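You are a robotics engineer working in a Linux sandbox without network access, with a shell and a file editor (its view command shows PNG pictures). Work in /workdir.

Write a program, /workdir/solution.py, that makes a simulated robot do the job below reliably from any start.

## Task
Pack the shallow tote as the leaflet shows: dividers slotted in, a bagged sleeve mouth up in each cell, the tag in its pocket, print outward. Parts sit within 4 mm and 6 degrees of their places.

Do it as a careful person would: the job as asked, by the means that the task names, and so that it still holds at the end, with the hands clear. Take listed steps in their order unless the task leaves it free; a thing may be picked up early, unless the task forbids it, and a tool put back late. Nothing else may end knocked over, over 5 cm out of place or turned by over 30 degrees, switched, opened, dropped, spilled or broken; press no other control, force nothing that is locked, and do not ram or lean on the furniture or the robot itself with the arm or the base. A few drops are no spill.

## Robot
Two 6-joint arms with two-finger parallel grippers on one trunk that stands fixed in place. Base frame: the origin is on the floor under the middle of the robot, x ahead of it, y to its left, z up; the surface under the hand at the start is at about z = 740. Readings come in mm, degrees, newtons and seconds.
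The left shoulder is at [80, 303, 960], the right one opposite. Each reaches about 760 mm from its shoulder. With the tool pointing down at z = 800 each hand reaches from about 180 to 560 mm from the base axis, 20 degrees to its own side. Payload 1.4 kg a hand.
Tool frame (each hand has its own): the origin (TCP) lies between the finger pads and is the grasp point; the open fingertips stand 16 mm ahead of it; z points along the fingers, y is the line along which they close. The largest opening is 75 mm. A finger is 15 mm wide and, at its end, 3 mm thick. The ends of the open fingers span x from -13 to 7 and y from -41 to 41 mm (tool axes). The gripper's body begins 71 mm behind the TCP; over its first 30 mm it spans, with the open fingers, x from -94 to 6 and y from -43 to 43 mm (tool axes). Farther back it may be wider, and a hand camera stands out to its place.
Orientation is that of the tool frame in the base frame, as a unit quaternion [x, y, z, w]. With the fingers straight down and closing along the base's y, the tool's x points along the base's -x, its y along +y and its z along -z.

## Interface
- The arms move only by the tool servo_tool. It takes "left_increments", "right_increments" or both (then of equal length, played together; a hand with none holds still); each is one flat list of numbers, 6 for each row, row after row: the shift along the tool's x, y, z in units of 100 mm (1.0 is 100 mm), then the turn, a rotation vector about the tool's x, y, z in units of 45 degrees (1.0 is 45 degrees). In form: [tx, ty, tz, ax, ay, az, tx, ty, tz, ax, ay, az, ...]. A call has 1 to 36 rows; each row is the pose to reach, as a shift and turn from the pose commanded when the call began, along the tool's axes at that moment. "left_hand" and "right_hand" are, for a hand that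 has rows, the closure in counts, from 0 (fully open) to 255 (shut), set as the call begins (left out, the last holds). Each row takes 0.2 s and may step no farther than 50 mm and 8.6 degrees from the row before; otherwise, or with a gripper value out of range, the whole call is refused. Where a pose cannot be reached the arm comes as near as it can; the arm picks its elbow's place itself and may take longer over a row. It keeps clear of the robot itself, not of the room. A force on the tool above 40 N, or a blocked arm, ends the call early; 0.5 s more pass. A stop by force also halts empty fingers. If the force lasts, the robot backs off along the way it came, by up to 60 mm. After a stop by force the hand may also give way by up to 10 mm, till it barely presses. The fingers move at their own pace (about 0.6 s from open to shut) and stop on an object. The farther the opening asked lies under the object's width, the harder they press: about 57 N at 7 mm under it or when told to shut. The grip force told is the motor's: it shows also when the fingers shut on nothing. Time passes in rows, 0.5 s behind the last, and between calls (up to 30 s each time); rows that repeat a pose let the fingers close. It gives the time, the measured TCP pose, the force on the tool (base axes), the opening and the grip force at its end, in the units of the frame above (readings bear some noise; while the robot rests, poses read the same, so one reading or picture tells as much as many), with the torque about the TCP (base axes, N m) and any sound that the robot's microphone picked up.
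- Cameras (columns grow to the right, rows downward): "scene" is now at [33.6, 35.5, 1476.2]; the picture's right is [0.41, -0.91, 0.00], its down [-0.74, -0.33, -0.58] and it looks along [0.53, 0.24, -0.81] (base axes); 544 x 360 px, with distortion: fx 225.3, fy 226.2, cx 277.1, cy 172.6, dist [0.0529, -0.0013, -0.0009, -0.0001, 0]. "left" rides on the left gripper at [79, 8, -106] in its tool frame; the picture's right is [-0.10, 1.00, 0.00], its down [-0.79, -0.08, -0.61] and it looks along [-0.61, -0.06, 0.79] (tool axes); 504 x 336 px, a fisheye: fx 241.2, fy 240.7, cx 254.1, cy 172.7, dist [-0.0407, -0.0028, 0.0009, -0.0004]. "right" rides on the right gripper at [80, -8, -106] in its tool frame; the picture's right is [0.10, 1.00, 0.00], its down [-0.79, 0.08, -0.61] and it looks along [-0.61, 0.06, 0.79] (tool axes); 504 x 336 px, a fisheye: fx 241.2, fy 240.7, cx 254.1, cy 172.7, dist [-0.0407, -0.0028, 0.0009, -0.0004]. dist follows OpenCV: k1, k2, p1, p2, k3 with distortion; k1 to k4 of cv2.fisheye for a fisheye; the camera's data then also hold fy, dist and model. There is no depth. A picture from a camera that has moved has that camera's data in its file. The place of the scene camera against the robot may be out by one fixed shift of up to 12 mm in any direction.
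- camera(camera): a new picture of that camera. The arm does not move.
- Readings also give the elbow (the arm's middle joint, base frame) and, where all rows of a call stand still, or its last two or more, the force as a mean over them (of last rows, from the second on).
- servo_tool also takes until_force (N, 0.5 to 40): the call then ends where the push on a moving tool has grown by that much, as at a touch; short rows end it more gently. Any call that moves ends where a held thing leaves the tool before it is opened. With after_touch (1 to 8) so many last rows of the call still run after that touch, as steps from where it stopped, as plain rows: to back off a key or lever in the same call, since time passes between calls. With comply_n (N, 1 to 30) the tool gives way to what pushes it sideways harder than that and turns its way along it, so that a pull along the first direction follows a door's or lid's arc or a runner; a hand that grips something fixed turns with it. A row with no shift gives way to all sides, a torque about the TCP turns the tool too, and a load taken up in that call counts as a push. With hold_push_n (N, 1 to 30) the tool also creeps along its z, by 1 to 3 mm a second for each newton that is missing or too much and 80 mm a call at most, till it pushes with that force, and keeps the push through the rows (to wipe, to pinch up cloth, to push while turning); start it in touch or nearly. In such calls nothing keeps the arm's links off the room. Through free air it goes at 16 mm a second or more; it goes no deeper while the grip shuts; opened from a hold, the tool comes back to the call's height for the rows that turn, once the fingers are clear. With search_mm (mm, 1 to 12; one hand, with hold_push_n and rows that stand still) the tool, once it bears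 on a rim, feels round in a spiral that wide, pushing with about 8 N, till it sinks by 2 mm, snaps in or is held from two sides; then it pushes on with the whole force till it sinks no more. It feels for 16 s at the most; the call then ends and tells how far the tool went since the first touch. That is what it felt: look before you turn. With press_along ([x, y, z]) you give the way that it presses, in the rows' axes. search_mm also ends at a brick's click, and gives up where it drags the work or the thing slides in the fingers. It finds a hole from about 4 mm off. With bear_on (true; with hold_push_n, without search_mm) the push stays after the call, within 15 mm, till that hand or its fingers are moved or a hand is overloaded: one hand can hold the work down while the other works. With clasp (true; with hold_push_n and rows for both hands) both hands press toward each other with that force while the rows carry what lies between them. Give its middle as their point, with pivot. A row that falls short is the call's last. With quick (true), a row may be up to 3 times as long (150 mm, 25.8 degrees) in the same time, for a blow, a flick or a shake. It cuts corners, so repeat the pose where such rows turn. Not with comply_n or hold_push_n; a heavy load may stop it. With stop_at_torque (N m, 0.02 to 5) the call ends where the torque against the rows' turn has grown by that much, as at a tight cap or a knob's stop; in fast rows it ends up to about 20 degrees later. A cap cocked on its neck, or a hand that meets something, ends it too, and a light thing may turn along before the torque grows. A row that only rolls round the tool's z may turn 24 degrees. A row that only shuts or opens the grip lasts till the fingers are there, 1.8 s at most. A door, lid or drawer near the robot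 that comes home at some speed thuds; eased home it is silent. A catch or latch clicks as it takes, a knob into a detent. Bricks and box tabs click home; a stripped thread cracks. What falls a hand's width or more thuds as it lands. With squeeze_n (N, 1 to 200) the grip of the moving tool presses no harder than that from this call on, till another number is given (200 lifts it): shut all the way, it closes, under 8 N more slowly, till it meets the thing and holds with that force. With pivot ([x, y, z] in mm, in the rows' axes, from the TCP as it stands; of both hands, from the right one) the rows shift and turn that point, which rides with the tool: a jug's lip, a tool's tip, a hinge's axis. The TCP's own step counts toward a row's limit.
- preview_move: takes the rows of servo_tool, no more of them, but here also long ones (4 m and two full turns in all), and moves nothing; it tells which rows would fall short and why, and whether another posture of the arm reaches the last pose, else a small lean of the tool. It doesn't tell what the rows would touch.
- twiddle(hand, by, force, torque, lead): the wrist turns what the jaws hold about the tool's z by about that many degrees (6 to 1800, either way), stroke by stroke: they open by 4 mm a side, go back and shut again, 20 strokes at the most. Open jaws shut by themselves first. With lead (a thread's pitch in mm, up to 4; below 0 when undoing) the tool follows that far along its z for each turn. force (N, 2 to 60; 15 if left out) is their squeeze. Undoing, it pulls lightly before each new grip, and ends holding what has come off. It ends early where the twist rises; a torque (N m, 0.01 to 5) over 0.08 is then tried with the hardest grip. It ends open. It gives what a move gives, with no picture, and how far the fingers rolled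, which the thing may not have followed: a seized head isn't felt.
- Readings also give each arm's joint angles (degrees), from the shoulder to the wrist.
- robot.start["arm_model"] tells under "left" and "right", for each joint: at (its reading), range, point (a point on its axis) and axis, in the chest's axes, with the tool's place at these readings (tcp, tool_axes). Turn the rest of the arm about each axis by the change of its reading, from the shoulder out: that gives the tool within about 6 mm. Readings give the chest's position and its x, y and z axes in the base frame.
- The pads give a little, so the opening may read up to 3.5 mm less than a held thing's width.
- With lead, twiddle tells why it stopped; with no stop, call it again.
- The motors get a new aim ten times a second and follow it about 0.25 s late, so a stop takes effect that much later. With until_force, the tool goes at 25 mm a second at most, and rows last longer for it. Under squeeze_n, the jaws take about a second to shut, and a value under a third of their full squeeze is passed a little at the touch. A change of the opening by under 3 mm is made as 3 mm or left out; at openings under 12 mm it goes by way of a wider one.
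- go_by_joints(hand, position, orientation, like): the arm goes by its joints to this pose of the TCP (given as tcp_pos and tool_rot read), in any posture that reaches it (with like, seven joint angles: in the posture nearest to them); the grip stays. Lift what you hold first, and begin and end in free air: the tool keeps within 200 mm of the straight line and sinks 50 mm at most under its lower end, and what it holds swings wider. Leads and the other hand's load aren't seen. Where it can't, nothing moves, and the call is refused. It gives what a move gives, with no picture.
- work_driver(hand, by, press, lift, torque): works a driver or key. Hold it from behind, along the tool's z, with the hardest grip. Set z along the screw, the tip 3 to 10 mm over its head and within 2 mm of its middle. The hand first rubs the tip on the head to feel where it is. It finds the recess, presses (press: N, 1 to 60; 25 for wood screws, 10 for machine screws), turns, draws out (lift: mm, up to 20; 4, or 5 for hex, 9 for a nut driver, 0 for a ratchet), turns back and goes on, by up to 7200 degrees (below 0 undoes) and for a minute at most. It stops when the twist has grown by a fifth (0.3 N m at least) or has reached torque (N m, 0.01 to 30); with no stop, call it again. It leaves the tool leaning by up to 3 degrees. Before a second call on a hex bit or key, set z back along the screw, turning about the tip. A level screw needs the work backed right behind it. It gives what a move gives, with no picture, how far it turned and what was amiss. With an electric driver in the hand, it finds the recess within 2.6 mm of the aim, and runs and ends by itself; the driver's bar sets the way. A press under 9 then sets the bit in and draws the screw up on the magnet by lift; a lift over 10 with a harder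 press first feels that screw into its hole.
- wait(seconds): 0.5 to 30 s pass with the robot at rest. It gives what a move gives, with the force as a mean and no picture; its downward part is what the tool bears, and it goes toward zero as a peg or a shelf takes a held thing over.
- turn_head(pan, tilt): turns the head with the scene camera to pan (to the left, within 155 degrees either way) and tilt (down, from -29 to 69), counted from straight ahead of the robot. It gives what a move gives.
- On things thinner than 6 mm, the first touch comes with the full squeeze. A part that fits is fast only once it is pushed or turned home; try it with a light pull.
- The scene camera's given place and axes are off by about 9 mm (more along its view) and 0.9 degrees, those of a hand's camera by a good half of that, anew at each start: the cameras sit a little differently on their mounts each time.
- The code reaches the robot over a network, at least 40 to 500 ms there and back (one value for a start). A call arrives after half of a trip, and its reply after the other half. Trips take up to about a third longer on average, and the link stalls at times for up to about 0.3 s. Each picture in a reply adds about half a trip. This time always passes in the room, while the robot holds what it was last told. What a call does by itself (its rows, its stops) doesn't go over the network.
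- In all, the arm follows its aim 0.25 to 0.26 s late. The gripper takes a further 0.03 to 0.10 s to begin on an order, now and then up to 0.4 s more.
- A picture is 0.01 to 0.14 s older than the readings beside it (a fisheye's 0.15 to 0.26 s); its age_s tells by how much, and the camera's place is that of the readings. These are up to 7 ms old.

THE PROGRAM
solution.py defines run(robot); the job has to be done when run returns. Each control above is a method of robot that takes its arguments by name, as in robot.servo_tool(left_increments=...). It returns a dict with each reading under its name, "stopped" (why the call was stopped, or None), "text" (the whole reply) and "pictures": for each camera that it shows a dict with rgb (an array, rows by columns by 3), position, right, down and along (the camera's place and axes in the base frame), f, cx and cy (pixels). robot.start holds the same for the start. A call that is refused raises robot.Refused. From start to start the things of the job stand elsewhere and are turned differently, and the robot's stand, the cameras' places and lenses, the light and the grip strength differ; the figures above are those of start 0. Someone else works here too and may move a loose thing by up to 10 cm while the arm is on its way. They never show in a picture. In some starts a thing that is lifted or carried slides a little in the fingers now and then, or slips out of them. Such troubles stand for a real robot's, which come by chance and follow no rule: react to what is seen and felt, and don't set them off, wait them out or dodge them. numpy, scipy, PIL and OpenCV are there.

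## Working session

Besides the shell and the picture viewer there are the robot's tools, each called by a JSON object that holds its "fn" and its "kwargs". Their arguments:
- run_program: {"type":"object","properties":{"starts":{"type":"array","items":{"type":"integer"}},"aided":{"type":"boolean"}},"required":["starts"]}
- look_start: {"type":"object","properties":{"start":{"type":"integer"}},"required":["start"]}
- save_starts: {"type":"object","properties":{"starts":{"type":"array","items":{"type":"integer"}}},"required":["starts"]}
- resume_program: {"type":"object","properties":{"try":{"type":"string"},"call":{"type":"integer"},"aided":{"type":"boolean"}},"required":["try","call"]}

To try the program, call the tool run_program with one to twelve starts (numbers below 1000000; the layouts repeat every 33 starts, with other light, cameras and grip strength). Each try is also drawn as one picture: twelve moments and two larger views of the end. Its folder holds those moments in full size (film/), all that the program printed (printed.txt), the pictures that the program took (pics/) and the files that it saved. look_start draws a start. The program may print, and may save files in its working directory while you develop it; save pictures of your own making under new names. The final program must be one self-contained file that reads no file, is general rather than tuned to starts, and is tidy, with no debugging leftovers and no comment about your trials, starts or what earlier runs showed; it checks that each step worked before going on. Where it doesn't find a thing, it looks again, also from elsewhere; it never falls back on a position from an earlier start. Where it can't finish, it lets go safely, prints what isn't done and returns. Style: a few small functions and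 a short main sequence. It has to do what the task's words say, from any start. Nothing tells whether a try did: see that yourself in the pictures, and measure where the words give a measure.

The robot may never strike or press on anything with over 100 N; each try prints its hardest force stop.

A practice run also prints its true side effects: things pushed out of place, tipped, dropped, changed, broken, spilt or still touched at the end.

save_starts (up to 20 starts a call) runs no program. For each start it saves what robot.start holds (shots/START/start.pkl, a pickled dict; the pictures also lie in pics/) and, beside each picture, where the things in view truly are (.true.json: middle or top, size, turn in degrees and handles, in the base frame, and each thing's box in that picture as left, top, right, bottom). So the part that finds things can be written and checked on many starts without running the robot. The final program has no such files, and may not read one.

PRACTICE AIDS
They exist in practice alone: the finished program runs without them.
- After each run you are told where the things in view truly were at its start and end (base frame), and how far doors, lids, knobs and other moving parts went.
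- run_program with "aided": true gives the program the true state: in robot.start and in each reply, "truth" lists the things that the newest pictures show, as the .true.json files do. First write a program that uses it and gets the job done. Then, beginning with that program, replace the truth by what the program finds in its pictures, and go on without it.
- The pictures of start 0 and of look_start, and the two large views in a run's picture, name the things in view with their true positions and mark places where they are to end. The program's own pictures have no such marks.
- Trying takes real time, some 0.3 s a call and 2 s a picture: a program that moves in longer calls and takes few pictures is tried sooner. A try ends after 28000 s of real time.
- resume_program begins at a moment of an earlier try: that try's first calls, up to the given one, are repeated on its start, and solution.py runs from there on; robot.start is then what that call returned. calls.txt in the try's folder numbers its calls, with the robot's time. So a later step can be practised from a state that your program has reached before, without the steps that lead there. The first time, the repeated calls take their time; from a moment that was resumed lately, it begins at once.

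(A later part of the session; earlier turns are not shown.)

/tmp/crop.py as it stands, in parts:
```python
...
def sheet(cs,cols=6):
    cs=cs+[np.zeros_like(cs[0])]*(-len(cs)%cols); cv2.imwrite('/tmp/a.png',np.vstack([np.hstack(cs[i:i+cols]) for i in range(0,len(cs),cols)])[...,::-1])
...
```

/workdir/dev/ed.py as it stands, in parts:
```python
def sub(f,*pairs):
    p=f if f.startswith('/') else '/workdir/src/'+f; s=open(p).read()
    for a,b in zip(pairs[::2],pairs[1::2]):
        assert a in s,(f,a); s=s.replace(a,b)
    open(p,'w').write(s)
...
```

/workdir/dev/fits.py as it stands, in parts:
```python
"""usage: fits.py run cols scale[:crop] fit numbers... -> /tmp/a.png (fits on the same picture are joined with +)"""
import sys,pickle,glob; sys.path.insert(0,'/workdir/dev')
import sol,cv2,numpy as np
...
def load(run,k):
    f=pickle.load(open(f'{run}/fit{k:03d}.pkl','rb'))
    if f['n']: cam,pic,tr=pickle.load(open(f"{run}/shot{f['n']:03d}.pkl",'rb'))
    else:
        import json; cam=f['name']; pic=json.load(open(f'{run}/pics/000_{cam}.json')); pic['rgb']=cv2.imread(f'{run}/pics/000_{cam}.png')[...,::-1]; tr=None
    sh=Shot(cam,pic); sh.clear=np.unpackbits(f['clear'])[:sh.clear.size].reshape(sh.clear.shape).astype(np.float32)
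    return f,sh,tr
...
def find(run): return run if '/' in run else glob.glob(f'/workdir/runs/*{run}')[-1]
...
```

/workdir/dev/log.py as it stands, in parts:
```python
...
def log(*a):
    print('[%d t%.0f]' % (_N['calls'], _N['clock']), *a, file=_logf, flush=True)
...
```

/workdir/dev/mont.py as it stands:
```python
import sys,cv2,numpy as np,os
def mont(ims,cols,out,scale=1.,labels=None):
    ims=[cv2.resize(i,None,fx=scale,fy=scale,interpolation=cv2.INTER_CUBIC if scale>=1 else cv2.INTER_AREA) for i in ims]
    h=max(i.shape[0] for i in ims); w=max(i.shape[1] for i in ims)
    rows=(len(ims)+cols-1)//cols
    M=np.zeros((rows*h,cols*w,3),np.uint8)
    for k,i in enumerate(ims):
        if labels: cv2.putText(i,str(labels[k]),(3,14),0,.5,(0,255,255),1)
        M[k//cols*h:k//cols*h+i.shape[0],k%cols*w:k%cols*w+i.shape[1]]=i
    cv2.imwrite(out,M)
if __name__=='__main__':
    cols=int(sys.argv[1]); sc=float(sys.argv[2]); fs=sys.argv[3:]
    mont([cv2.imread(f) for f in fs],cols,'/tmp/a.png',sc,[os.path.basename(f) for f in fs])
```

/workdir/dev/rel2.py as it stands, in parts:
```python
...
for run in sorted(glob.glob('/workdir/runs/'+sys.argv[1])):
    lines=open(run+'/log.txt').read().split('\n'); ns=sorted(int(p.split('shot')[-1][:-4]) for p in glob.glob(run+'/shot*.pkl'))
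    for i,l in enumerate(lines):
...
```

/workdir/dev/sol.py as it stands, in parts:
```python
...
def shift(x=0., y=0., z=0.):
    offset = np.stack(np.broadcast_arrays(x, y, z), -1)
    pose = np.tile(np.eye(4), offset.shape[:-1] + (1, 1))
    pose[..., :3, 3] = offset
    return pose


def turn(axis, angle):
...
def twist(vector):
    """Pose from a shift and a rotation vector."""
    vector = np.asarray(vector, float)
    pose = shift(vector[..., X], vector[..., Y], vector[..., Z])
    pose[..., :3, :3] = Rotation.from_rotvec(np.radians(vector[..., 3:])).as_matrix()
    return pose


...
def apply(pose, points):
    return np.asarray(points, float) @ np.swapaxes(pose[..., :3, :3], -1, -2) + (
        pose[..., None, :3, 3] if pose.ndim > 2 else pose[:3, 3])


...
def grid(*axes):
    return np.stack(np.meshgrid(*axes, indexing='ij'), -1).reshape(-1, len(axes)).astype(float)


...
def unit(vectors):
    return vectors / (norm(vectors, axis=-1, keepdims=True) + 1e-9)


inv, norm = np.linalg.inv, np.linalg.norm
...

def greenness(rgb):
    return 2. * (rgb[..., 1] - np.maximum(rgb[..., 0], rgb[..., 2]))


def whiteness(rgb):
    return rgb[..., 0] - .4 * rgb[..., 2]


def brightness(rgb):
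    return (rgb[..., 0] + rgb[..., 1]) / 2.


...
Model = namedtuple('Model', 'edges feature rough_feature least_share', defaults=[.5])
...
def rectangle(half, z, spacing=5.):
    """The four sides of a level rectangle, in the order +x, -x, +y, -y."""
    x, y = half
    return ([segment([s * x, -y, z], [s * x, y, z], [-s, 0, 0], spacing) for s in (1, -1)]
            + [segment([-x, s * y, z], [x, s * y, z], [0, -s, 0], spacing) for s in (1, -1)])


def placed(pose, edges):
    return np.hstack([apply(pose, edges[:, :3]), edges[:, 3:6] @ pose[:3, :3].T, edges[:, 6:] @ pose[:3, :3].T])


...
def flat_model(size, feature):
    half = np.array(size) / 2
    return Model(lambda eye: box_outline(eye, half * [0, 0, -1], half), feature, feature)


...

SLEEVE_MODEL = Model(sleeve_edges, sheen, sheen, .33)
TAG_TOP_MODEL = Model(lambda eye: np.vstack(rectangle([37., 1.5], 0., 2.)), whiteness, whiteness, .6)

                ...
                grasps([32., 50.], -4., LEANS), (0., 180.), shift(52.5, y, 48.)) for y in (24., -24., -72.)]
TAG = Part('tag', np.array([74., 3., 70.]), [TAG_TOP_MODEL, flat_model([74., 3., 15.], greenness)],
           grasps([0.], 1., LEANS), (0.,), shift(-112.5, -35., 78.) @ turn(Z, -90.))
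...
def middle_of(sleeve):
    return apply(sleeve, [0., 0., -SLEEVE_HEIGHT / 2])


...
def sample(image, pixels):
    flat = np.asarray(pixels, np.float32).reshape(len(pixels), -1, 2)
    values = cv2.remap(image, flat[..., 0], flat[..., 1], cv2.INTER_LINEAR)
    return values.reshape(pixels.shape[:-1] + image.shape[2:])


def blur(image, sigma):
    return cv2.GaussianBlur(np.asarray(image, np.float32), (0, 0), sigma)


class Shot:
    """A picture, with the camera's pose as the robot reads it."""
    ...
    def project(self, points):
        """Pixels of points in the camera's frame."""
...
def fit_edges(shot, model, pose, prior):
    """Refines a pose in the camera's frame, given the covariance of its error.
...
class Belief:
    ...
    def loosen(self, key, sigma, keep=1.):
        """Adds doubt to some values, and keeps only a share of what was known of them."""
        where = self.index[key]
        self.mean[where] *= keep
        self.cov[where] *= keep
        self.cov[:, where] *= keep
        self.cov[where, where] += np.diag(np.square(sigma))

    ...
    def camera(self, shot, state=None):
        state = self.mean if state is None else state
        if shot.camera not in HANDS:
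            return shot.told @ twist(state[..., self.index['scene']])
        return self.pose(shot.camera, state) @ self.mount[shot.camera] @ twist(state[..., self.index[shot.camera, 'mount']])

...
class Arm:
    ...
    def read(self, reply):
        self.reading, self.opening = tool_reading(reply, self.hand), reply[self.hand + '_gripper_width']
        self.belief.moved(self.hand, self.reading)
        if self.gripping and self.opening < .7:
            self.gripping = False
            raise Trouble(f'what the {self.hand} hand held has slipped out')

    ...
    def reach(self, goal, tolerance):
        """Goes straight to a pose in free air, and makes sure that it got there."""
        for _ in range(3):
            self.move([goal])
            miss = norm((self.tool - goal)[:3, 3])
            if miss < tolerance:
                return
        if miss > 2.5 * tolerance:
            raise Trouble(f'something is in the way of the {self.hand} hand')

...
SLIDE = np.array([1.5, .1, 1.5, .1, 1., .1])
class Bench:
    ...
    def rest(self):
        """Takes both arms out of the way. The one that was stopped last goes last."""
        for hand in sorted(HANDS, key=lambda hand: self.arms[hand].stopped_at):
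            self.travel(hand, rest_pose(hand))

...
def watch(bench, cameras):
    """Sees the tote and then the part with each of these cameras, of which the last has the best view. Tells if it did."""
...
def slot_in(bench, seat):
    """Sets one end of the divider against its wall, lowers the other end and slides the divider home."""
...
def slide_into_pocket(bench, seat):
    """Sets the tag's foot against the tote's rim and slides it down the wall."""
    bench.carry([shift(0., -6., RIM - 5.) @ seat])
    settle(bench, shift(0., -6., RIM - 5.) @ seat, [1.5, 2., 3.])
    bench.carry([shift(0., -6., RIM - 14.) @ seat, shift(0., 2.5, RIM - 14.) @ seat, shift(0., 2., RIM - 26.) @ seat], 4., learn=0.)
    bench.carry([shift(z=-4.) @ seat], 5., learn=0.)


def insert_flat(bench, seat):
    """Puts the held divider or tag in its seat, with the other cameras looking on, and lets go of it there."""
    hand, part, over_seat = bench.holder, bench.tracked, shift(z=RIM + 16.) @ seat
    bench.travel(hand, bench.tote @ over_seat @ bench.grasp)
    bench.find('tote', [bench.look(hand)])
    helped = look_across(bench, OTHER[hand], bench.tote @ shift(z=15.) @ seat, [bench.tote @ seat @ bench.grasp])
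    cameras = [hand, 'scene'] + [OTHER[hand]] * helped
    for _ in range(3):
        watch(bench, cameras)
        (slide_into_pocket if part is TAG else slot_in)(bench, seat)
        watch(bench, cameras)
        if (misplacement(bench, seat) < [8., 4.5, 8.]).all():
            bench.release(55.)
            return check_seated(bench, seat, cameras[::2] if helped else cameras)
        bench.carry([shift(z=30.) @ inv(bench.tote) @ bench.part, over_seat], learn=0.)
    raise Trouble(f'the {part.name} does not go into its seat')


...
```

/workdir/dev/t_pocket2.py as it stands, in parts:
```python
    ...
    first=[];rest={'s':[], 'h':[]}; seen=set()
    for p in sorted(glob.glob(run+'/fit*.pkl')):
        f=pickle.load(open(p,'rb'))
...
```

```bash
cd /workdir; python - <<'E'
import sys; sys.path.insert(0,'dev')
from fits import *
ims=[];names=[]
for r,k in (('023_start72',347),('023_start72',318),('023_start93',336),('023_start69',331),('026_start102',452),('023_start76',372)):
    run=find(r); f,sh,_=load(run,k); P=f['pose']@twist(f['fit'][0]); u=sh.project(apply(P,[0,0,-15.]))
    c=cv2.getRectSubPix(sh.picture['rgb'],(90,90),tuple(u.astype(float))); ims.append(cv2.resize(c[...,::-1],(450,450),interpolation=cv2.INTER_CUBIC)); names.append(r+' %d'%k)
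mont(ims,3,'/tmp/a.png',1,names)
E
```

```text
(no output)
```

View /tmp/a.png

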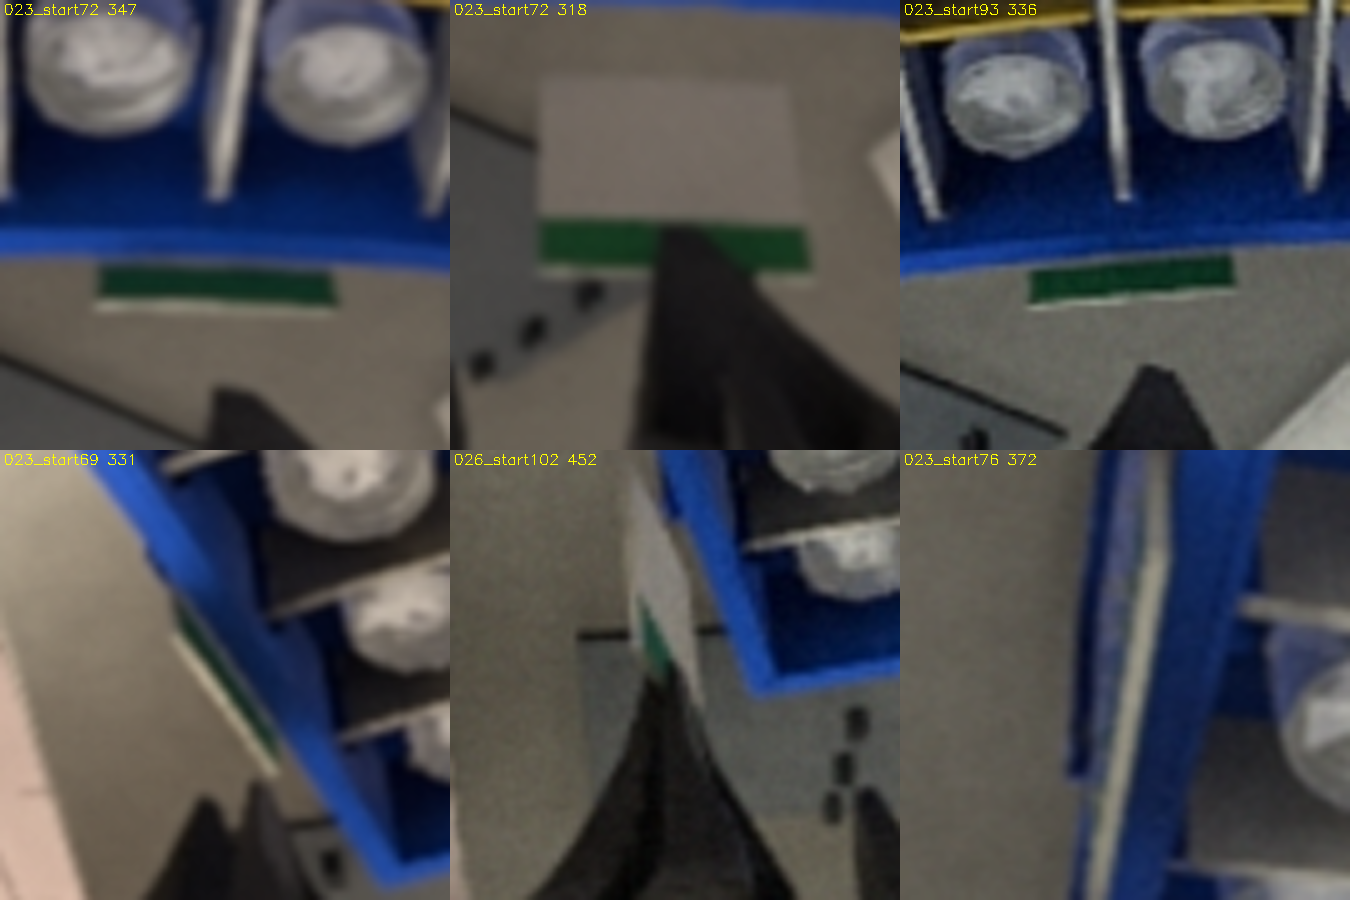

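```bash
cd /workdir; cat > /tmp/tagfit.py <<'E'
import sys,glob,pickle,re; sys.path.insert(0,'/workdir/dev')
from fits import *
np.set_printoptions(precision=1,suppress=True,linewidth=200)
def g2(rgb): return np.maximum(2.*(rgb[...,1]-np.maximum(rgb[...,0],rgb[...,2])),-6.)
def strip(h,z0=0.,feat=g2):
    def edges(eye):
        return placed(shift(0.,1.5*np.sign(eye[Y]),-z0-h/2)@turn(X,90.),np.vstack(rectangle([37.,h/2],0.,3.)))
    return Model(edges,feat,feat)
old=flat_model([74.,3.,15.],greenness)
rows=[]
for run in sorted(glob.glob('/workdir/runs/02[236]_*')):
    seen=set()
    L=open(run+'/log.txt').read()
    if 'take_flat step 12' not in L: continue
    k0=int(re.search(r' f(\d+) ',L[L.index('take_flat step 12'):])[1])
    for p in sorted(glob.glob(run+'/fit*.pkl'),key=lambda p:int(p.split('fit')[-1][:-4])):
        k=int(p.split('fit')[-1][:-4])
        if k<k0: continue
        f=pickle.load(open(p,'rb'))
        if f['name']!='part' or f['feature'] not in('greenness','whiteness') or f['n'] in seen: continue
        seen.add(f['n']); f,sh,tr=load(run,k)
        eye=inv(f['pose'])[:3,3]; prior=np.diag(np.array([2.,.5,2.,.5,1.5,.5])**2)
        out=[]
        for m in (TAG_TOP_MODEL,old,strip(15.),strip(14.),strip(16.),strip(17.)):
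            ft=fit_edges(sh,m,f['pose'],prior); out.append((ft.found,ft.share,ft.offset[[0,2,4]]))
        if (max(o[0] for o in out)>=12 and abs(eye[Y]/norm(eye))>.25) or not f['held']:
            print(run[-7:],k,sh.camera[0],'held' if f['held'] else 'free','sin %.2f d%.0f'%(eye[Y]/norm(eye),norm(eye)),*['| %d %.2f %s'%o for o in out[:3]])
            if abs(eye[Y]/norm(eye))>.25: rows.append([o[0] for o in out]+[o[1] for o in out])
print(np.mean(rows,0).round(2).tolist())
E
python /tmp/tagfit.py | tail -75
```

```text
start40 341 s free sin -0.22 d760 | 0 0.00 [0. 0. 0.] | 0 0.00 [0. 0. 0.] | 0 0.00 [0. 0. 0.]
start40 345 r free sin 0.07 d168 | 73 0.87 [-0.2  0.3  0.7] | 28 0.41 [ 0.1 -0.8  0. ] | 5 0.09 [ 0.  -0.2 -0. ]
start51 302 l held sin 0.85 d325 | 14 0.30 [ 0.  -0.4 -0.8] | 31 0.66 [-1.6 -0.8 -0.5] | 30 0.79 [-1.  -0.  -0.9]
start51 317 l held sin 0.75 d369 | 17 0.38 [-0.   1.5 -0.7] | 34 0.72 [ 0.  -2.   0.3] | 25 0.68 [-0.8  1.2  0.2]
start51 329 l free sin 0.75 d368 | 37 0.44 [ 0.  -0.6  0.1] | 53 0.78 [-0.3 -2.8  0.2] | 47 0.81 [ 0.7 -0.1  0.2]
start51 332 r free sin -0.05 d170 | 74 0.93 [ 1.5  1.1 -0.6] | 52 0.81 [ 1.5  1.5 -0.2] | 0 0.00 [0. 0. 0.]
start54 314 s free sin -0.43 d741 | 9 0.21 [ 0.   0.7 -0.2] | 39 0.78 [ 0.6 -1.4 -0. ] | 27 0.51 [ 0.  -1.2 -0.1]
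start54 317 r free sin 0.05 d177 | 78 0.93 [-0.9 -0.   0.8] | 37 0.54 [-0.5 -0.5  0.1] | 20 0.34 [ 0.  -0.1 -0.1]
start56 278 s held sin 0.67 d783 | 10 0.40 [ 0.  -0.4 -0.1] | 20 0.65 [-1.  -0.3 -0. ] | 22 0.85 [-1.3  0.4  0.2]
start56 287 s held sin 0.62 d842 | 10 0.40 [ 0.  -0.2 -0.1] | 16 0.55 [-0.2 -0.4  0.1] | 16 0.70 [-0.3  1.8  0.4]
start56 294 s free sin 0.62 d840 | 37 0.44 [-0.  -1.9  0. ] | 30 0.44 [ 0.1 -0.1  0.1] | 51 0.88 [ 0.4  2.8 -0.1]
start56 298 l free sin 0.04 d167 | 75 0.93 [ 0.3  0.2 -0. ] | 31 0.51 [-1.1 -0.8  0. ] | 12 0.24 [-0.   0.2 -0. ]
start58 358 l held sin -0.84 d389 | 21 0.45 [ 2.1  1.1 -0.9] | 35 0.70 [ 2.5 -1.5 -0. ] | 32 0.78 [ 1.7 -0.9 -0.3]
start58 380 l held sin -0.74 d438 | 11 0.28 [-0.   1.6 -0.1] | 36 0.80 [-0.1 -0.8 -0.4] | 26 0.74 [ 1.   0.5 -0.4]
start58 392 l free sin -0.75 d438 | 36 0.43 [ 0.  -1.9  0.1] | 46 0.68 [-0.3 -2.7  0. ] | 50 0.86 [ 0.7 -2.2 -0.3]
start58 395 r free sin 0.03 d155 | 66 0.79 [-1.4  1.9  0.8] | 30 0.44 [ 0.1 -0.3 -0.1] | 0 0.00 [0. 0. 0.]
start59 286 l held sin 0.80 d325 | 23 0.50 [-0.9 -1.  -0.4] | 35 0.73 [-0.2 -2.1 -0.1] | 29 0.76 [-0.3 -1.5  0.3]
start59 301 l held sin 0.70 d371 | 13 0.33 [-0.   1.4 -0.3] | 24 0.53 [-0.  -2.1 -0.2] | 27 0.79 [-0.3  2.5  0.4]
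start59 313 l free sin 0.70 d370 | 39 0.46 [-0.8 -0.3 -0. ] | 32 0.47 [ 0.5 -1.9 -0.3] | 52 0.90 [ 0.4  0.9 -0. ]
start59 316 r free sin -0.04 d161 | 0 0.00 [0. 0. 0.] | 5 0.07 [ 1.2  1.1 -0.3] | 2 0.03 [ 0.  -0.1 -0. ]
start61 319 l held sin 0.85 d391 | 17 0.38 [ 0.  -1.4 -1.4] | 37 0.77 [-0.4 -2.7 -1.1] | 29 0.76 [-0.3 -1.9 -0.4]
start61 322 s held sin 0.58 d741 | 5 0.36 [ 0.  -0.6 -0.2] | 17 0.85 [ 0.6 -1.  -0.3] | 11 0.65 [-0.  -0.9 -0.2]
start61 333 l held sin 0.76 d434 | 16 0.35 [0.  1.6 0.3] | 34 0.68 [ 0.7 -3.1 -0.1] | 32 0.84 [0.7 1.9 0.1]
start61 345 l free sin 0.76 d434 | 36 0.43 [-0.  -0.7  0.7] | 39 0.57 [ 1.1 -3.8  0.2] | 52 0.90 [0.8 1.4 0. ]
start61 348 r free sin -0.07 d173 | 77 0.92 [ 1.8  1.4 -0.9] | 49 0.72 [ 0.6 -0.  -0.1] | 0 0.00 [0. 0. 0.]
start62 327 s free sin -0.39 d727 | 0 0.00 [0. 0. 0.] | 19 0.86 [-0.5 -1.1 -0. ] | 0 0.00 [0. 0. 0.]
start62 330 r free sin 0.03 d179 | 77 0.92 [-0.8  0.3  0.1] | 42 0.62 [-0.5  0.2  0. ] | 0 0.00 [0. 0. 0.]
start63 341 l held sin 0.51 d318 | 9 0.50 [-0.1  0.7  0.2] | 30 0.86 [ 1.  -0.1 -0.3] | 22 0.79 [-1.6 -0.3 -0.3]
start63 361 l held sin 0.44 d364 | 5 0.31 [0.  0.9 0.3] | 12 0.40 [ 0.3 -2.4  0.2] | 16 0.80 [0.2 2.1 0.3]
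start63 373 l free sin 0.44 d362 | 38 0.45 [ 0.4 -0.4 -0. ] | 52 0.76 [-0.8 -2.8  0.2] | 52 0.90 [ 0.8  1.5 -0.1]
start63 376 r free sin 0.02 d170 | 76 0.90 [ 2.1 -1.2 -0.7] | 39 0.57 [ 0.5  0.8 -0.1] | 0 0.00 [0. 0. 0.]
start65 382 l free sin -0.09 d356 | 46 0.61 [0.2 0.8 0.1] | 31 0.51 [-0.4  0.9 -0.1] | 11 0.20 [0.  0.2 0. ]
start65 385 r free sin 0.02 d172 | 76 0.90 [ 1.1 -0.7  0.1] | 47 0.69 [-1.1  0.7 -0.1] | 20 0.34 [ 0. -0. -0.]
start66 317 s free sin -0.41 d714 | 9 0.38 [-0.3 -0.4 -0.1] | 25 0.86 [ 0.1 -0.8 -0.1] | 18 0.64 [ 1.1 -0.3 -0.1]
start66 320 r free sin 0.01 d186 | 77 0.92 [0.3 0.3 0.4] | 24 0.35 [-0.1  0.1  0. ] | 0 0.00 [0. 0. 0.]
start68 311 l held sin -0.29 d331 | 4 0.33 [0.  0.5 0.2] | 9 0.43 [ 0.6 -1.  -0.2] | 14 0.82 [-0.7 -1.  -0.2]
start68 332 l held sin -0.26 d376 | 3 0.21 [ 0. -0. -0.] | 12 0.60 [ 0.8 -0.4 -0.1] | 12 0.75 [-0.6 -0.7 -0.1]
start68 347 l free sin -0.25 d376 | 45 0.62 [-0.3  0.5 -0.1] | 38 0.62 [-0.1  0.2 -0.1] | 41 0.73 [-0.7  1.  -0.1]
start68 350 r free sin 0.01 d161 | 77 0.92 [-0.1  0.   0.2] | 39 0.57 [ 0.1  0.5 -0.1] | 0 0.00 [0. 0. 0.]
start69 301 l held sin 0.31 d326 | 3 0.25 [0.  0.2 0.1] | 14 0.61 [ 1.9  0.1 -0.1] | 14 0.88 [-1.  -0.1  0. ]
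start69 319 l held sin 0.26 d370 | 3 0.30 [0.  0.6 0.2] | 15 0.79 [ 0.1 -1.2 -0.3] | 8 0.62 [-0.6  1.   0.3]
start69 331 l free sin 0.26 d369 | 38 0.53 [-0.3  1.3  0.2] | 53 0.80 [-0.2 -4.5  0.1] | 49 0.89 [-0.2 -0.  -0.3]
start69 332 r free sin 0.06 d176 | 78 0.93 [ 0.7 -0.8  0.8] | 34 0.50 [ 1.4 -1.1  0.1] | 38 0.66 [ 0.1  0.2 -0.1]
start71 310 s free sin -0.35 d707 | 0 0.00 [0. 0. 0.] | 13 0.87 [-0.3 -1.1 -0.1] | 13 0.93 [ 0.3 -0.3 -0.1]
start71 314 r free sin 0.06 d192 | 65 0.79 [ 0.   0.2 -0. ] | 19 0.33 [ 0.  -0.7 -0. ] | 0 0.00 [0. 0. 0.]
start72 318 l held sin 0.84 d325 | 19 0.40 [ 0.  -0.7 -0.3] | 34 0.69 [-0.1 -1.2 -0.1] | 37 0.95 [-0.3 -0.4 -0.1]
start72 335 l held sin 0.73 d374 | 15 0.33 [-0.   0.9 -0.4] | 37 0.77 [-0.4 -1.8  0.6] | 33 0.92 [-0.3  2.6 -0.2]
start72 347 l free sin 0.73 d374 | 37 0.44 [ 0.  -1.3 -0.6] | 51 0.75 [-0.6 -2.8 -0.1] | 54 0.93 [-0.5  0.7  0. ]
start72 350 r free sin -0.03 d182 | 78 0.93 [ 1.   1.3 -0.8] | 41 0.60 [0.7 0.6 0. ] | 0 0.00 [0. 0. 0.]
start73 356 s free sin -0.37 d725 | 17 0.47 [ 1.   1.1 -0.2] | 29 0.72 [-0.4 -0.4 -0.1] | 19 0.49 [-0.5 -0.9 -0.1]
start73 359 r free sin 0.02 d167 | 77 0.92 [-0.2  0.4  0.3] | 32 0.47 [-0.5  0.3 -0. ] | 0 0.00 [0. 0. 0.]
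start74 355 s free sin -0.41 d711 | 13 0.42 [-0.7  0.6  0.1] | 30 0.86 [-0.6 -1.2  0.1] | 28 0.88 [ 1.4 -0.2 -0. ]
start74 358 r free sin 0.07 d172 | 73 0.96 [-0.9  0.4  0.9] | 27 0.44 [ 1.1 -1.1  0. ] | 12 0.24 [-0.  0.  0.]
start75 400 s free sin -0.31 d707 | 18 0.49 [ 1.  -0.   0.1] | 19 0.56 [ 0.3  0.1 -0.1] | 22 0.79 [-0.6 -0.2  0. ]
start75 403 r free sin 0.03 d174 | 75 0.89 [ 0.5 -0.4  0.2] | 45 0.66 [ 0.4 -0.   0. ] | 1 0.02 [0. 0. 0.]
start76 336 l held sin 0.84 d396 | 15 0.31 [-0.   0.3 -0.9] | 38 0.79 [-2.5 -0.8 -0.4] | 30 0.79 [-2.5 -0.3  0.1]
start76 354 l held sin 0.75 d438 | 14 0.37 [-0.   2.1 -0.6] | 32 0.73 [ 1.1 -1.8  0.1] | 28 0.82 [0.8 2.  0.4]
start76 369 l free sin 0.75 d437 | 37 0.44 [-0.  -0.3  0. ] | 41 0.60 [ 0.2 -1.8 -0.1] | 54 0.93 [0.3 0.4 0.4]
start76 372 r free sin -0.08 d161 | 76 0.90 [ 1.   1.  -0.9] | 56 0.82 [ 1.2  1.3 -0.4] | 7 0.12 [-0.   0.4 -0.1]
start79 326 l held sin 0.79 d379 | 11 0.30 [-0.1  2.  -1.5] | 34 0.81 [-0.4  0.  -0.3] | 29 0.88 [-0.   0.8 -0.3]
start79 343 l held sin 0.70 d428 | 9 0.28 [0.  1.5 0.2] | 29 0.66 [ 0.9 -2.3 -0.5] | 26 0.84 [ 1.1  1.9 -0.3]
start79 358 l free sin 0.71 d427 | 35 0.42 [-0.  -0.9  0. ] | 49 0.72 [-0.7 -2.5 -0.1] | 52 0.90 [-0.7  0.   0.1]
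start79 361 r free sin -0.05 d160 | 78 0.93 [ 0.6  1.  -0.8] | 47 0.69 [0.3 0.8 0. ] | 0 0.00 [0. 0. 0.]
start80 331 l held sin 0.83 d381 | 16 0.35 [-0.   0.6 -0.9] | 39 0.81 [-0.2 -0.7 -0.1] | 31 0.78 [-0.2 -0.3 -0.1]
start80 334 s held sin 0.51 d749 | 8 0.36 [0.  0.1 0. ] | 22 0.73 [ 1.4 -1.2 -0.2] | 21 0.88 [ 0.4 -0.7  0.1]
start80 350 l held sin 0.75 d427 | 15 0.38 [-0.   1.4 -0.1] | 32 0.68 [ 0.3 -2.5  0.1] | 31 0.89 [0.3 2.3 0.2]
start80 365 l free sin 0.75 d426 | 37 0.44 [-0.  -0.3  0.1] | 37 0.54 [ 0.6 -1.  -0.2] | 54 0.93 [ 0.3  1.5 -0. ]
start80 368 r free sin -0.03 d166 | 75 0.89 [ 1.   1.3 -0.6] | 45 0.66 [0.1 0.  0.1] | 5 0.09 [-0.  -0.1 -0. ]
start93 301 l held sin 0.84 d389 | 18 0.39 [-0.   0.8 -0.7] | 42 0.88 [-0.  -0.7 -0.3] | 26 0.68 [ 0.  -0.9 -0.4]
start93 321 l held sin 0.75 d437 | 15 0.38 [-0.   2.4 -0.2] | 24 0.52 [-0.9 -2.   0.1] | 21 0.62 [-0.2  2.2  0.2]
start93 336 l free sin 0.75 d436 | 37 0.44 [-0.  -0.2  0.3] | 39 0.57 [ 0.6 -3.8  0.1] | 51 0.88 [0.2 1.1 0. ]
start93 339 r free sin -0.05 d169 | 76 0.90 [ 0.1  0.4 -0.3] | 48 0.71 [ 0.3  0.4 -0.1] | 5 0.09 [0.  0.3 0. ]
tart102 612 s free sin -0.41 d707 | 33 0.48 [0.4 1.2 0. ] | 52 0.88 [ 0.1 -1.   0. ] | 36 0.67 [ 0.3  0.2 -0. ]
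tart102 615 r free sin 0.03 d168 | 72 0.86 [-0.7  0.   0.3] | 36 0.53 [-0.2 -0.2 -0.1] | 0 0.00 [0. 0. 0.]
[18.92, 31.84, 30.61, 28.55, 29.94, 28.18, 0.37, 0.7, 0.78, 0.73, 0.76, 0.73]
```

```bash
cd /workdir; for c in -12. -20. -30.; do sed -i "s/,-[0-9]*\.)$/,$c)/" /tmp/tagfit.py; python /tmp/tagfit.py | tail -1; done; grep -n "f31[2-9] " runs/022_start59/log.txt | cut -c1-170; python dev/fits.py 022_start59 2 3:300 316 313
```

```text
[18.92, 31.84, 30.14, 27.88, 30.53, 29.55, 0.37, 0.7, 0.77, 0.72, 0.78, 0.76]
[18.92, 31.84, 29.43, 27.2, 31.12, 30.88, 0.37, 0.7, 0.76, 0.7, 0.8, 0.79]
[18.92, 31.84, 28.27, 25.67, 30.33, 30.94, 0.37, 0.7, 0.72, 0.67, 0.77, 0.79]
539:[305 t514] f312 l tote ok 75 0.91/0.86 [-0.1 0 0 0 0 0] m0.3 [435.5 42 -19.3]
540:[305 t514] f313 l part FAIL W(39) 38 0.45/0.45 [-1 0.3 0 0 0 0] m0.1 seat [0 0 0 0 0 0] err [1 1 0] tilt 0/0
541:[305 t514] f314 l part FAIL 39 0.46/0.46 [-0.6 0 -0.3 0 0 0] m0.4 seat [0 0 0 0 0 0] err [1 1 0] tilt 0/0
542:[305 t514] f315 l part ok W(34) 46 0.68/0.60 [-0.8 3.5 -0.3 0.6 0.2 0] m0.6 seat [-0.8 3.5 -0.3 0.6 0.2 0] err [1 5 0] tilt 0/1
543:[305 t514] f316 r part ok 63 0.75/0.75 [1.4 -3.8 -3.3 0.4 0 0.1] m1.9 seat [0.6 -0.2 -3.6 1 0.2 0.1] err [2 1 -4] tilt 0/1
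547:[308 t526] f317 l tote ok 105 1.00/1.00 [-3 -1.6 -0.2 -0.1 0.3 0] m2.0 [434.8 42.1 -19.2]
548:[308 t526] f318 l tote ok 90 0.93/0.90 [0 -0.1 -0.1 0 0 0] m0.4 [434.8 42.1 -19.2]
549:[308 t526] f319 l part ok 86 0.51/0.45 [-0.7 0.3 0.1 0 0 0] m0.3 seat [-0.7 0.3 0.1 0 0 0] err [-1 -2 0] tilt 0/0
```

View /tmp/a.png

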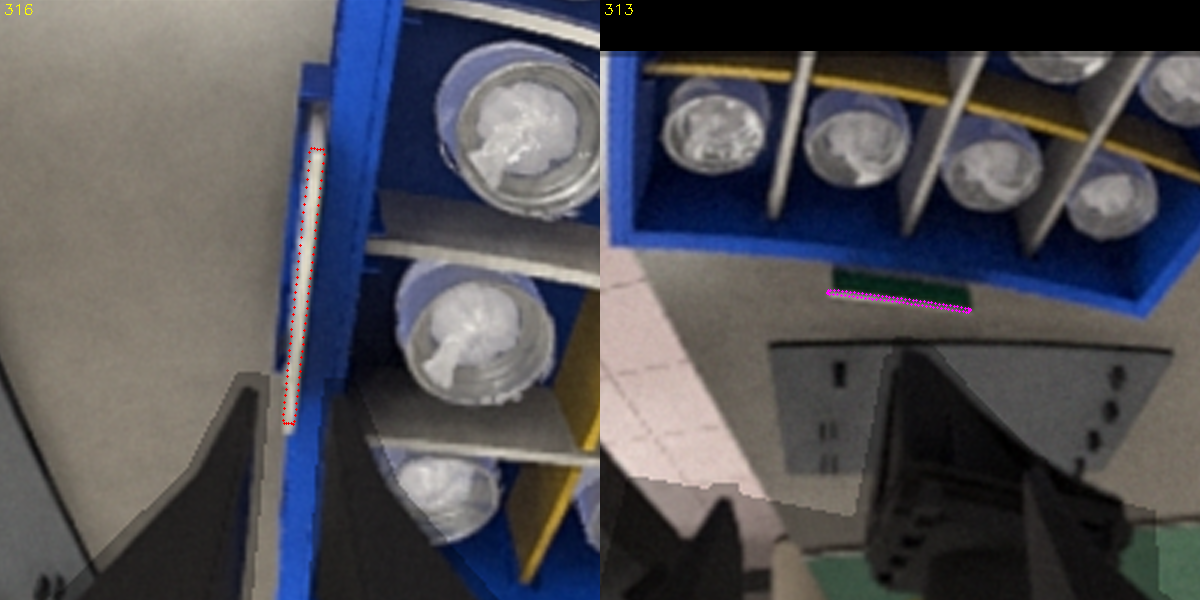

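```bash
cd /workdir; cat dev/ed.py; python - <<'E'
import sys; sys.path.insert(0,'dev')
from ed import *
sub('b_models.py',"return 2. * (rgb[..., 1] - np.maximum(rgb[..., 0], rgb[..., 2]))","return np.maximum(2. * (rgb[..., 1] - np.maximum(rgb[..., 0], rgb[..., 2])), -8.)")
sub('b_models.py',"""SLEEVE_MODEL = Model(sleeve_edges, sheen, sheen, .33)
""","""def strip_edges(eye):
    \"\"\"The green strip on the face of the tag that is turned to the eye, unless it is seen edge on.\"\"\"
    strip = placed(shift(0., 1.5 * np.sign(eye[Y]), -7.5) @ turn(X, 90.), np.vstack(rectangle([37., 7.5], 0., 3.)))
    return strip if abs(unit(eye)[Y]) > .25 else strip[:0]


SLEEVE_MODEL = Model(sleeve_edges, sheen, sheen, .33)
""")
sub('b_models.py',"flat_model([74., 3., 15.], greenness)]","Model(strip_edges, greenness, greenness)]")
sub('i_job.py',"""    for _ in range(3):
        watch(bench, cameras)
        (slide_into_pocket if part is TAG else slot_in)(bench, seat)
""","""    for aside in (0., -3., 3.):
        watch(bench, cameras)
        if part is TAG:
            slide_into_pocket(bench, seat @ shift(aside))
        else:
            slot_in(bench, seat)
""")
sub('i_job.py',"""over_seat], learn=0.)
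""","""over_seat], learn=0.)
        bench.belief.loosen('part', 2. * SLIDE, keep=.5)
""")
E
python dev/build.py -; python - <<'E'
import sys,pickle,glob; sys.path.insert(0,'/workdir/dev')
from sol import *
sys.path.insert(0,'/tmp'); from crop import sheet
cs=[]
for p in sorted(glob.glob('/workdir/runs/024*/views.pkl')):
    for v in pickle.load(open(p,'rb')):
        sh=Shot(v['cam'],v['picture']); c=middle_of(v['pose']); t=min((t for t in v['truth'] if 'sleeve' in t['name']),key=lambda t:norm(t['centre']-c))
        q=apply(inv(v['camera']),np.array(t['centre'],float)); u=sh.project(q); r=int(241*45/norm(q))
        im=cv2.resize(cv2.getRectSubPix(v['picture']['rgb'],(2*r,2*r),tuple(u.astype(float))),(190,190),interpolation=cv2.INTER_CUBIC)
        cv2.putText(im,f'{len(cs)} {v["tag"][:3]} {t["tilt"]:.0f} d{norm(q):.0f}',(2,14),0,.45,(255,255,0),1); cs.append(im)
print(len(cs),t); sheet(cs,8)
E
```

```text
def sub(f,*pairs):
    p=f if f.startswith('/') else '/workdir/src/'+f; s=open(p).read()
    for a,b in zip(pairs[::2],pairs[1::2]):
        assert a in s,(f,a); s=s.replace(a,b)
    open(p,'w').write(s)
def between(f,a,b,new):
    p=f if f.startswith('/') else '/workdir/src/'+f; s=open(p).read(); i=s.index(a); j=s.index(b,i+1) if b else len(s)
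    open(p,'w').write(s[:i]+new+s[j:])
44 {'name': 'small bagged sleeve', 'centre': [440.0, 450.0, 755.0], 'size': [48.0, 48.0, 30.0], 'yaw': 48.0, 'tilt': 0, 'foot_top_z': [740.0, 770.0]}
```

View /tmp/a.png

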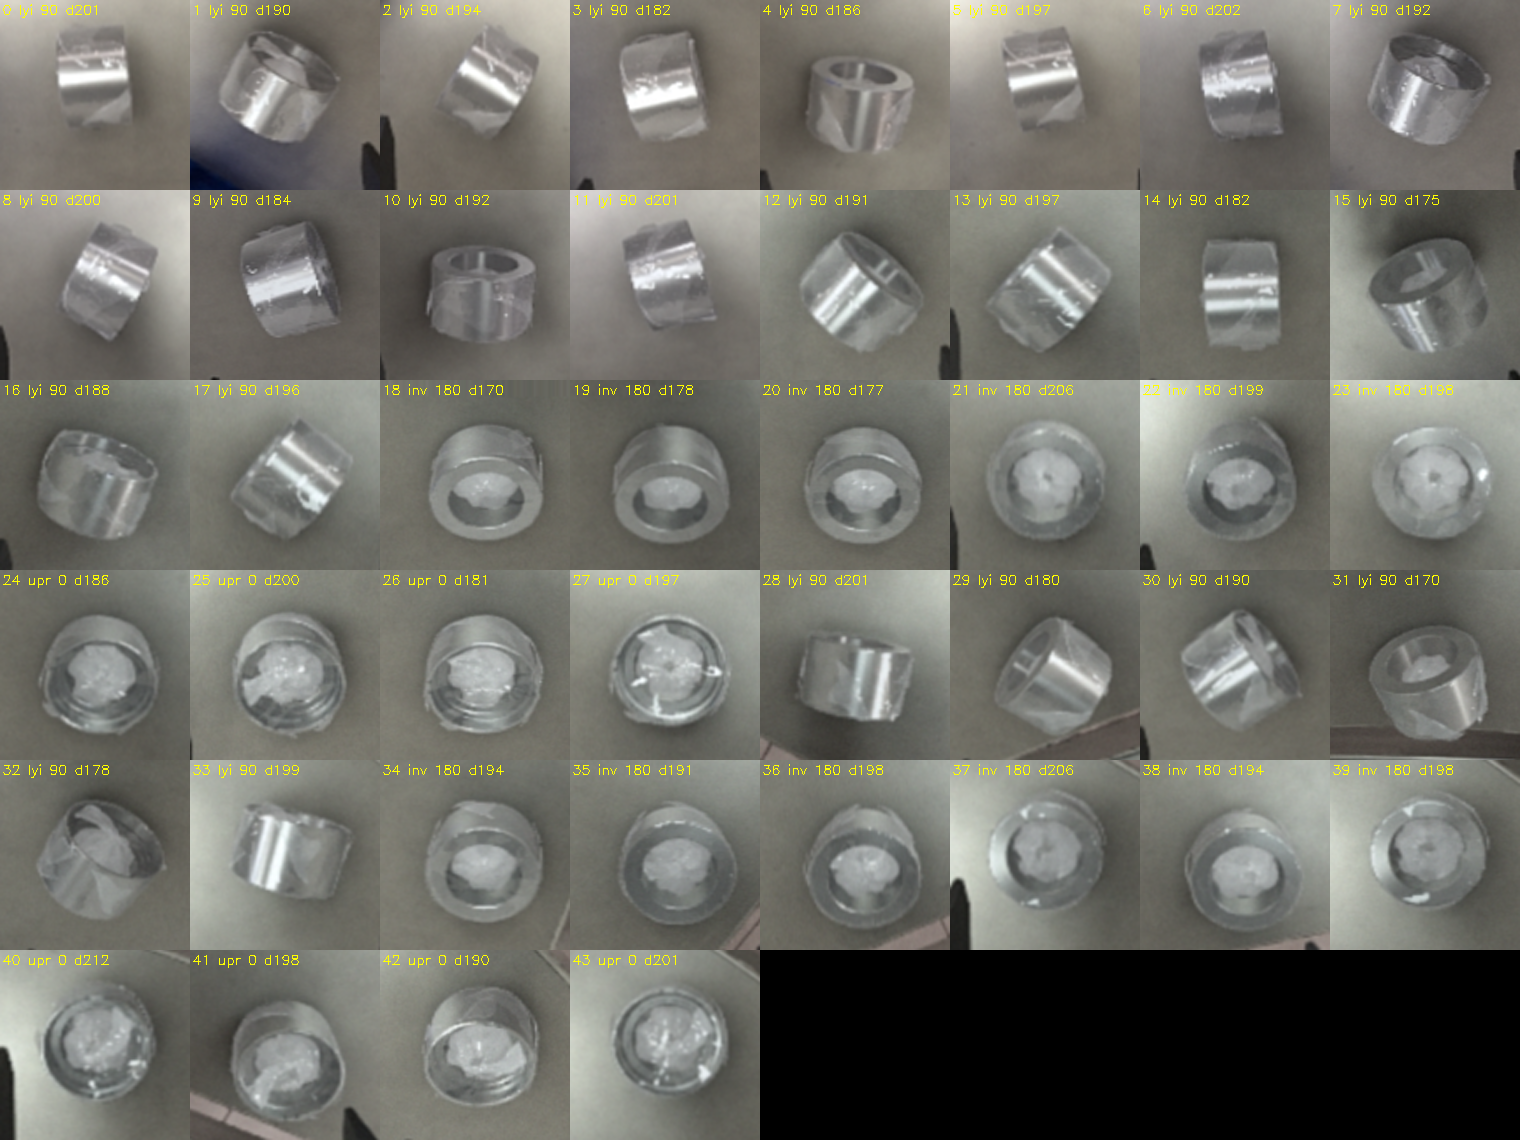

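```bash
cd /workdir; cat > dev/restdata.py <<'E'
"""collects sightings -> /tmp/rest.pkl: dict(src, cam, picture, clear, camera, guess(pose of mouth), tilt, centre, yaw)"""
import sys,glob,pickle,re; sys.path.insert(0,'/workdir/dev')
from fits import *
D=[]
for p in sorted(glob.glob('/workdir/runs/*/views.pkl')):
    for i,v in enumerate(pickle.load(open(p,'rb'))):
        c=middle_of(v['pose']); ss=[t for t in v['truth'] if 'sleeve' in t['name']]
        if not ss: continue
        t=min(ss,key=lambda t:norm(t['centre']-c))
        if norm(t['centre']-c)<30: D.append(dict(src=p.split('/')[-2]+'/v%d'%i,cam=v['cam'],picture=v['picture'],clear=v['clear'],camera=v['camera'],guess=v['pose'],truth=t,tote=v['tote'],first=True))
for run in sorted(glob.glob('/workdir/runs/019*')+glob.glob('/workdir/runs/02[0236]*')):
    L=open(run+'/log.txt').read().split('\n'); on=0
    for l in L:
        if '== ' in l: on=2*('take_sleeve' in l)
        m=re.search(r' f(\d+) \w part ok',l)
        if on and m:
            f=pickle.load(open(run+'/fit%03d.pkl'%int(m[1]),'rb')); cam,pic,tr=pickle.load(open(run+'/shot%03d.pkl'%f['n'],'rb'))
            P=f['camera']@f['pose']@twist(f['fit'][0]); ss=[t for t in tr if 'sleeve' in t['name']]
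            if ss:
                t=min(ss,key=lambda t:norm(t['centre']-middle_of(P)))
                D.append(dict(src=run.split('/')[-1]+'/f'+m[1],cam=cam,picture=pic,clear=f['clear'],camera=f['camera'],guess=P,truth=t,tote=f['tote'],first=on==2))
            on-=1
pickle.dump(D,open('/tmp/rest.pkl','wb'))
print(len(D),np.unique([(d['truth']['tilt'],d['first']) for d in D],axis=0,return_counts=True))
E
python dev/restdata.py
```

```text
Traceback (most recent call last):
  File "/workdir/dev/restdata.py", line 12, in <module>
    L=open(run+'/log.txt').read().split('\n'); on=0
      ~~~~^^^^^^^^^^^^^^^^
FileNotFoundError: [Errno 2] No such file or directory: '/workdir/runs/020_start43/log.txt'
```

```bash
cd /workdir; sed -i "s|glob.glob('/workdir/runs/02\[0236\]\*')|glob.glob('/workdir/runs/02[236]*')|" dev/restdata.py; python dev/restdata.py; ls runs | cut -d_ -f1 | uniq -c | tr '\n' ' '; df -h /workdir /tmp | cat
```

```text
744 (array([[  0,   0],
       [  0,   1],
       [ 90,   1],
       [180,   1]]), array([346, 362,  24,  12]))
      1 003       1 004       1 005       1 006       1 007      10 008       1 009       4 010       1 011       1 012       3 013       1 014       1 015       3 016       1 017       4 018       8 019       1 020      10 021      12 022      12 023       3 024      10 025       1 026 Filesystem      Size  Used Avail Use% Mounted on
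/dev/vda        252G   11G   71G  14% /
/dev/vda        252G   11G   71G  14% /
```

```bash
cd /workdir; cat > /tmp/rest.py <<'E'
import sys,pickle; sys.path.insert(0,'/workdir/dev')
from fits import *
np.set_printoptions(precision=2,suppress=True,linewidth=200)
D=pickle.load(open('/tmp/rest.pkl','rb'))
def shot_of(d):
    sh=Shot(d['cam'],d['picture']); sh.clear=np.unpackbits(d['clear'])[:sh.clear.size].reshape(sh.clear.shape).astype(np.float32); return sh
def profile(d):
    sh=shot_of(d); t=d['truth']; P=d['guess'] if t['tilt']==0 and '/f' in d['src'] else shift(*t['centre'][:2],t['centre'][2]+15)
    im=blur(np.log(brightness(sh.rgb)+10),.5); best=None
    r=np.arange(8,30,.5); a=np.radians(np.arange(0,360,3.))
    pts=np.stack([np.outer(r,np.cos(a)),np.outer(r,np.sin(a)),np.zeros((len(r),len(a)))],-1)
    if '/v' in d['src']:
        for dx,dy in grid(np.arange(-5,5.1,.5),np.arange(-5,5.1,.5)):
            v=sample(im,sh.project(apply(inv(d['camera'])@P@shift(dx,dy),pts))); s=np.square(np.diff(np.median(v,1))).sum()
            if best is None or s>best[0]: best=s,v
        return best[1]
    return sample(im,sh.project(apply(inv(d['camera'])@P,pts)))
if __name__=='__main__':
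    ims=[];names=[]
    for d in [d for d in D if d['truth']['tilt']==180]+[d for d in D if d['truth']['tilt']==0 and d['first']][::15]:
        v=profile(d); v=v-np.median(v); im=np.clip(128+200*v,0,255).astype(np.uint8); im=cv2.resize(np.c_[im,np.tile(np.median(im,1)[:,None],15).astype(np.uint8)],(270,176),interpolation=cv2.INTER_NEAREST)
        ims.append(np.dstack([im]*3)); names.append('%d'%d['truth']['tilt'])
    mont(ims,6,'/tmp/a.png',1,names)
E
python /tmp/rest.py
```

```text
(no output)
```

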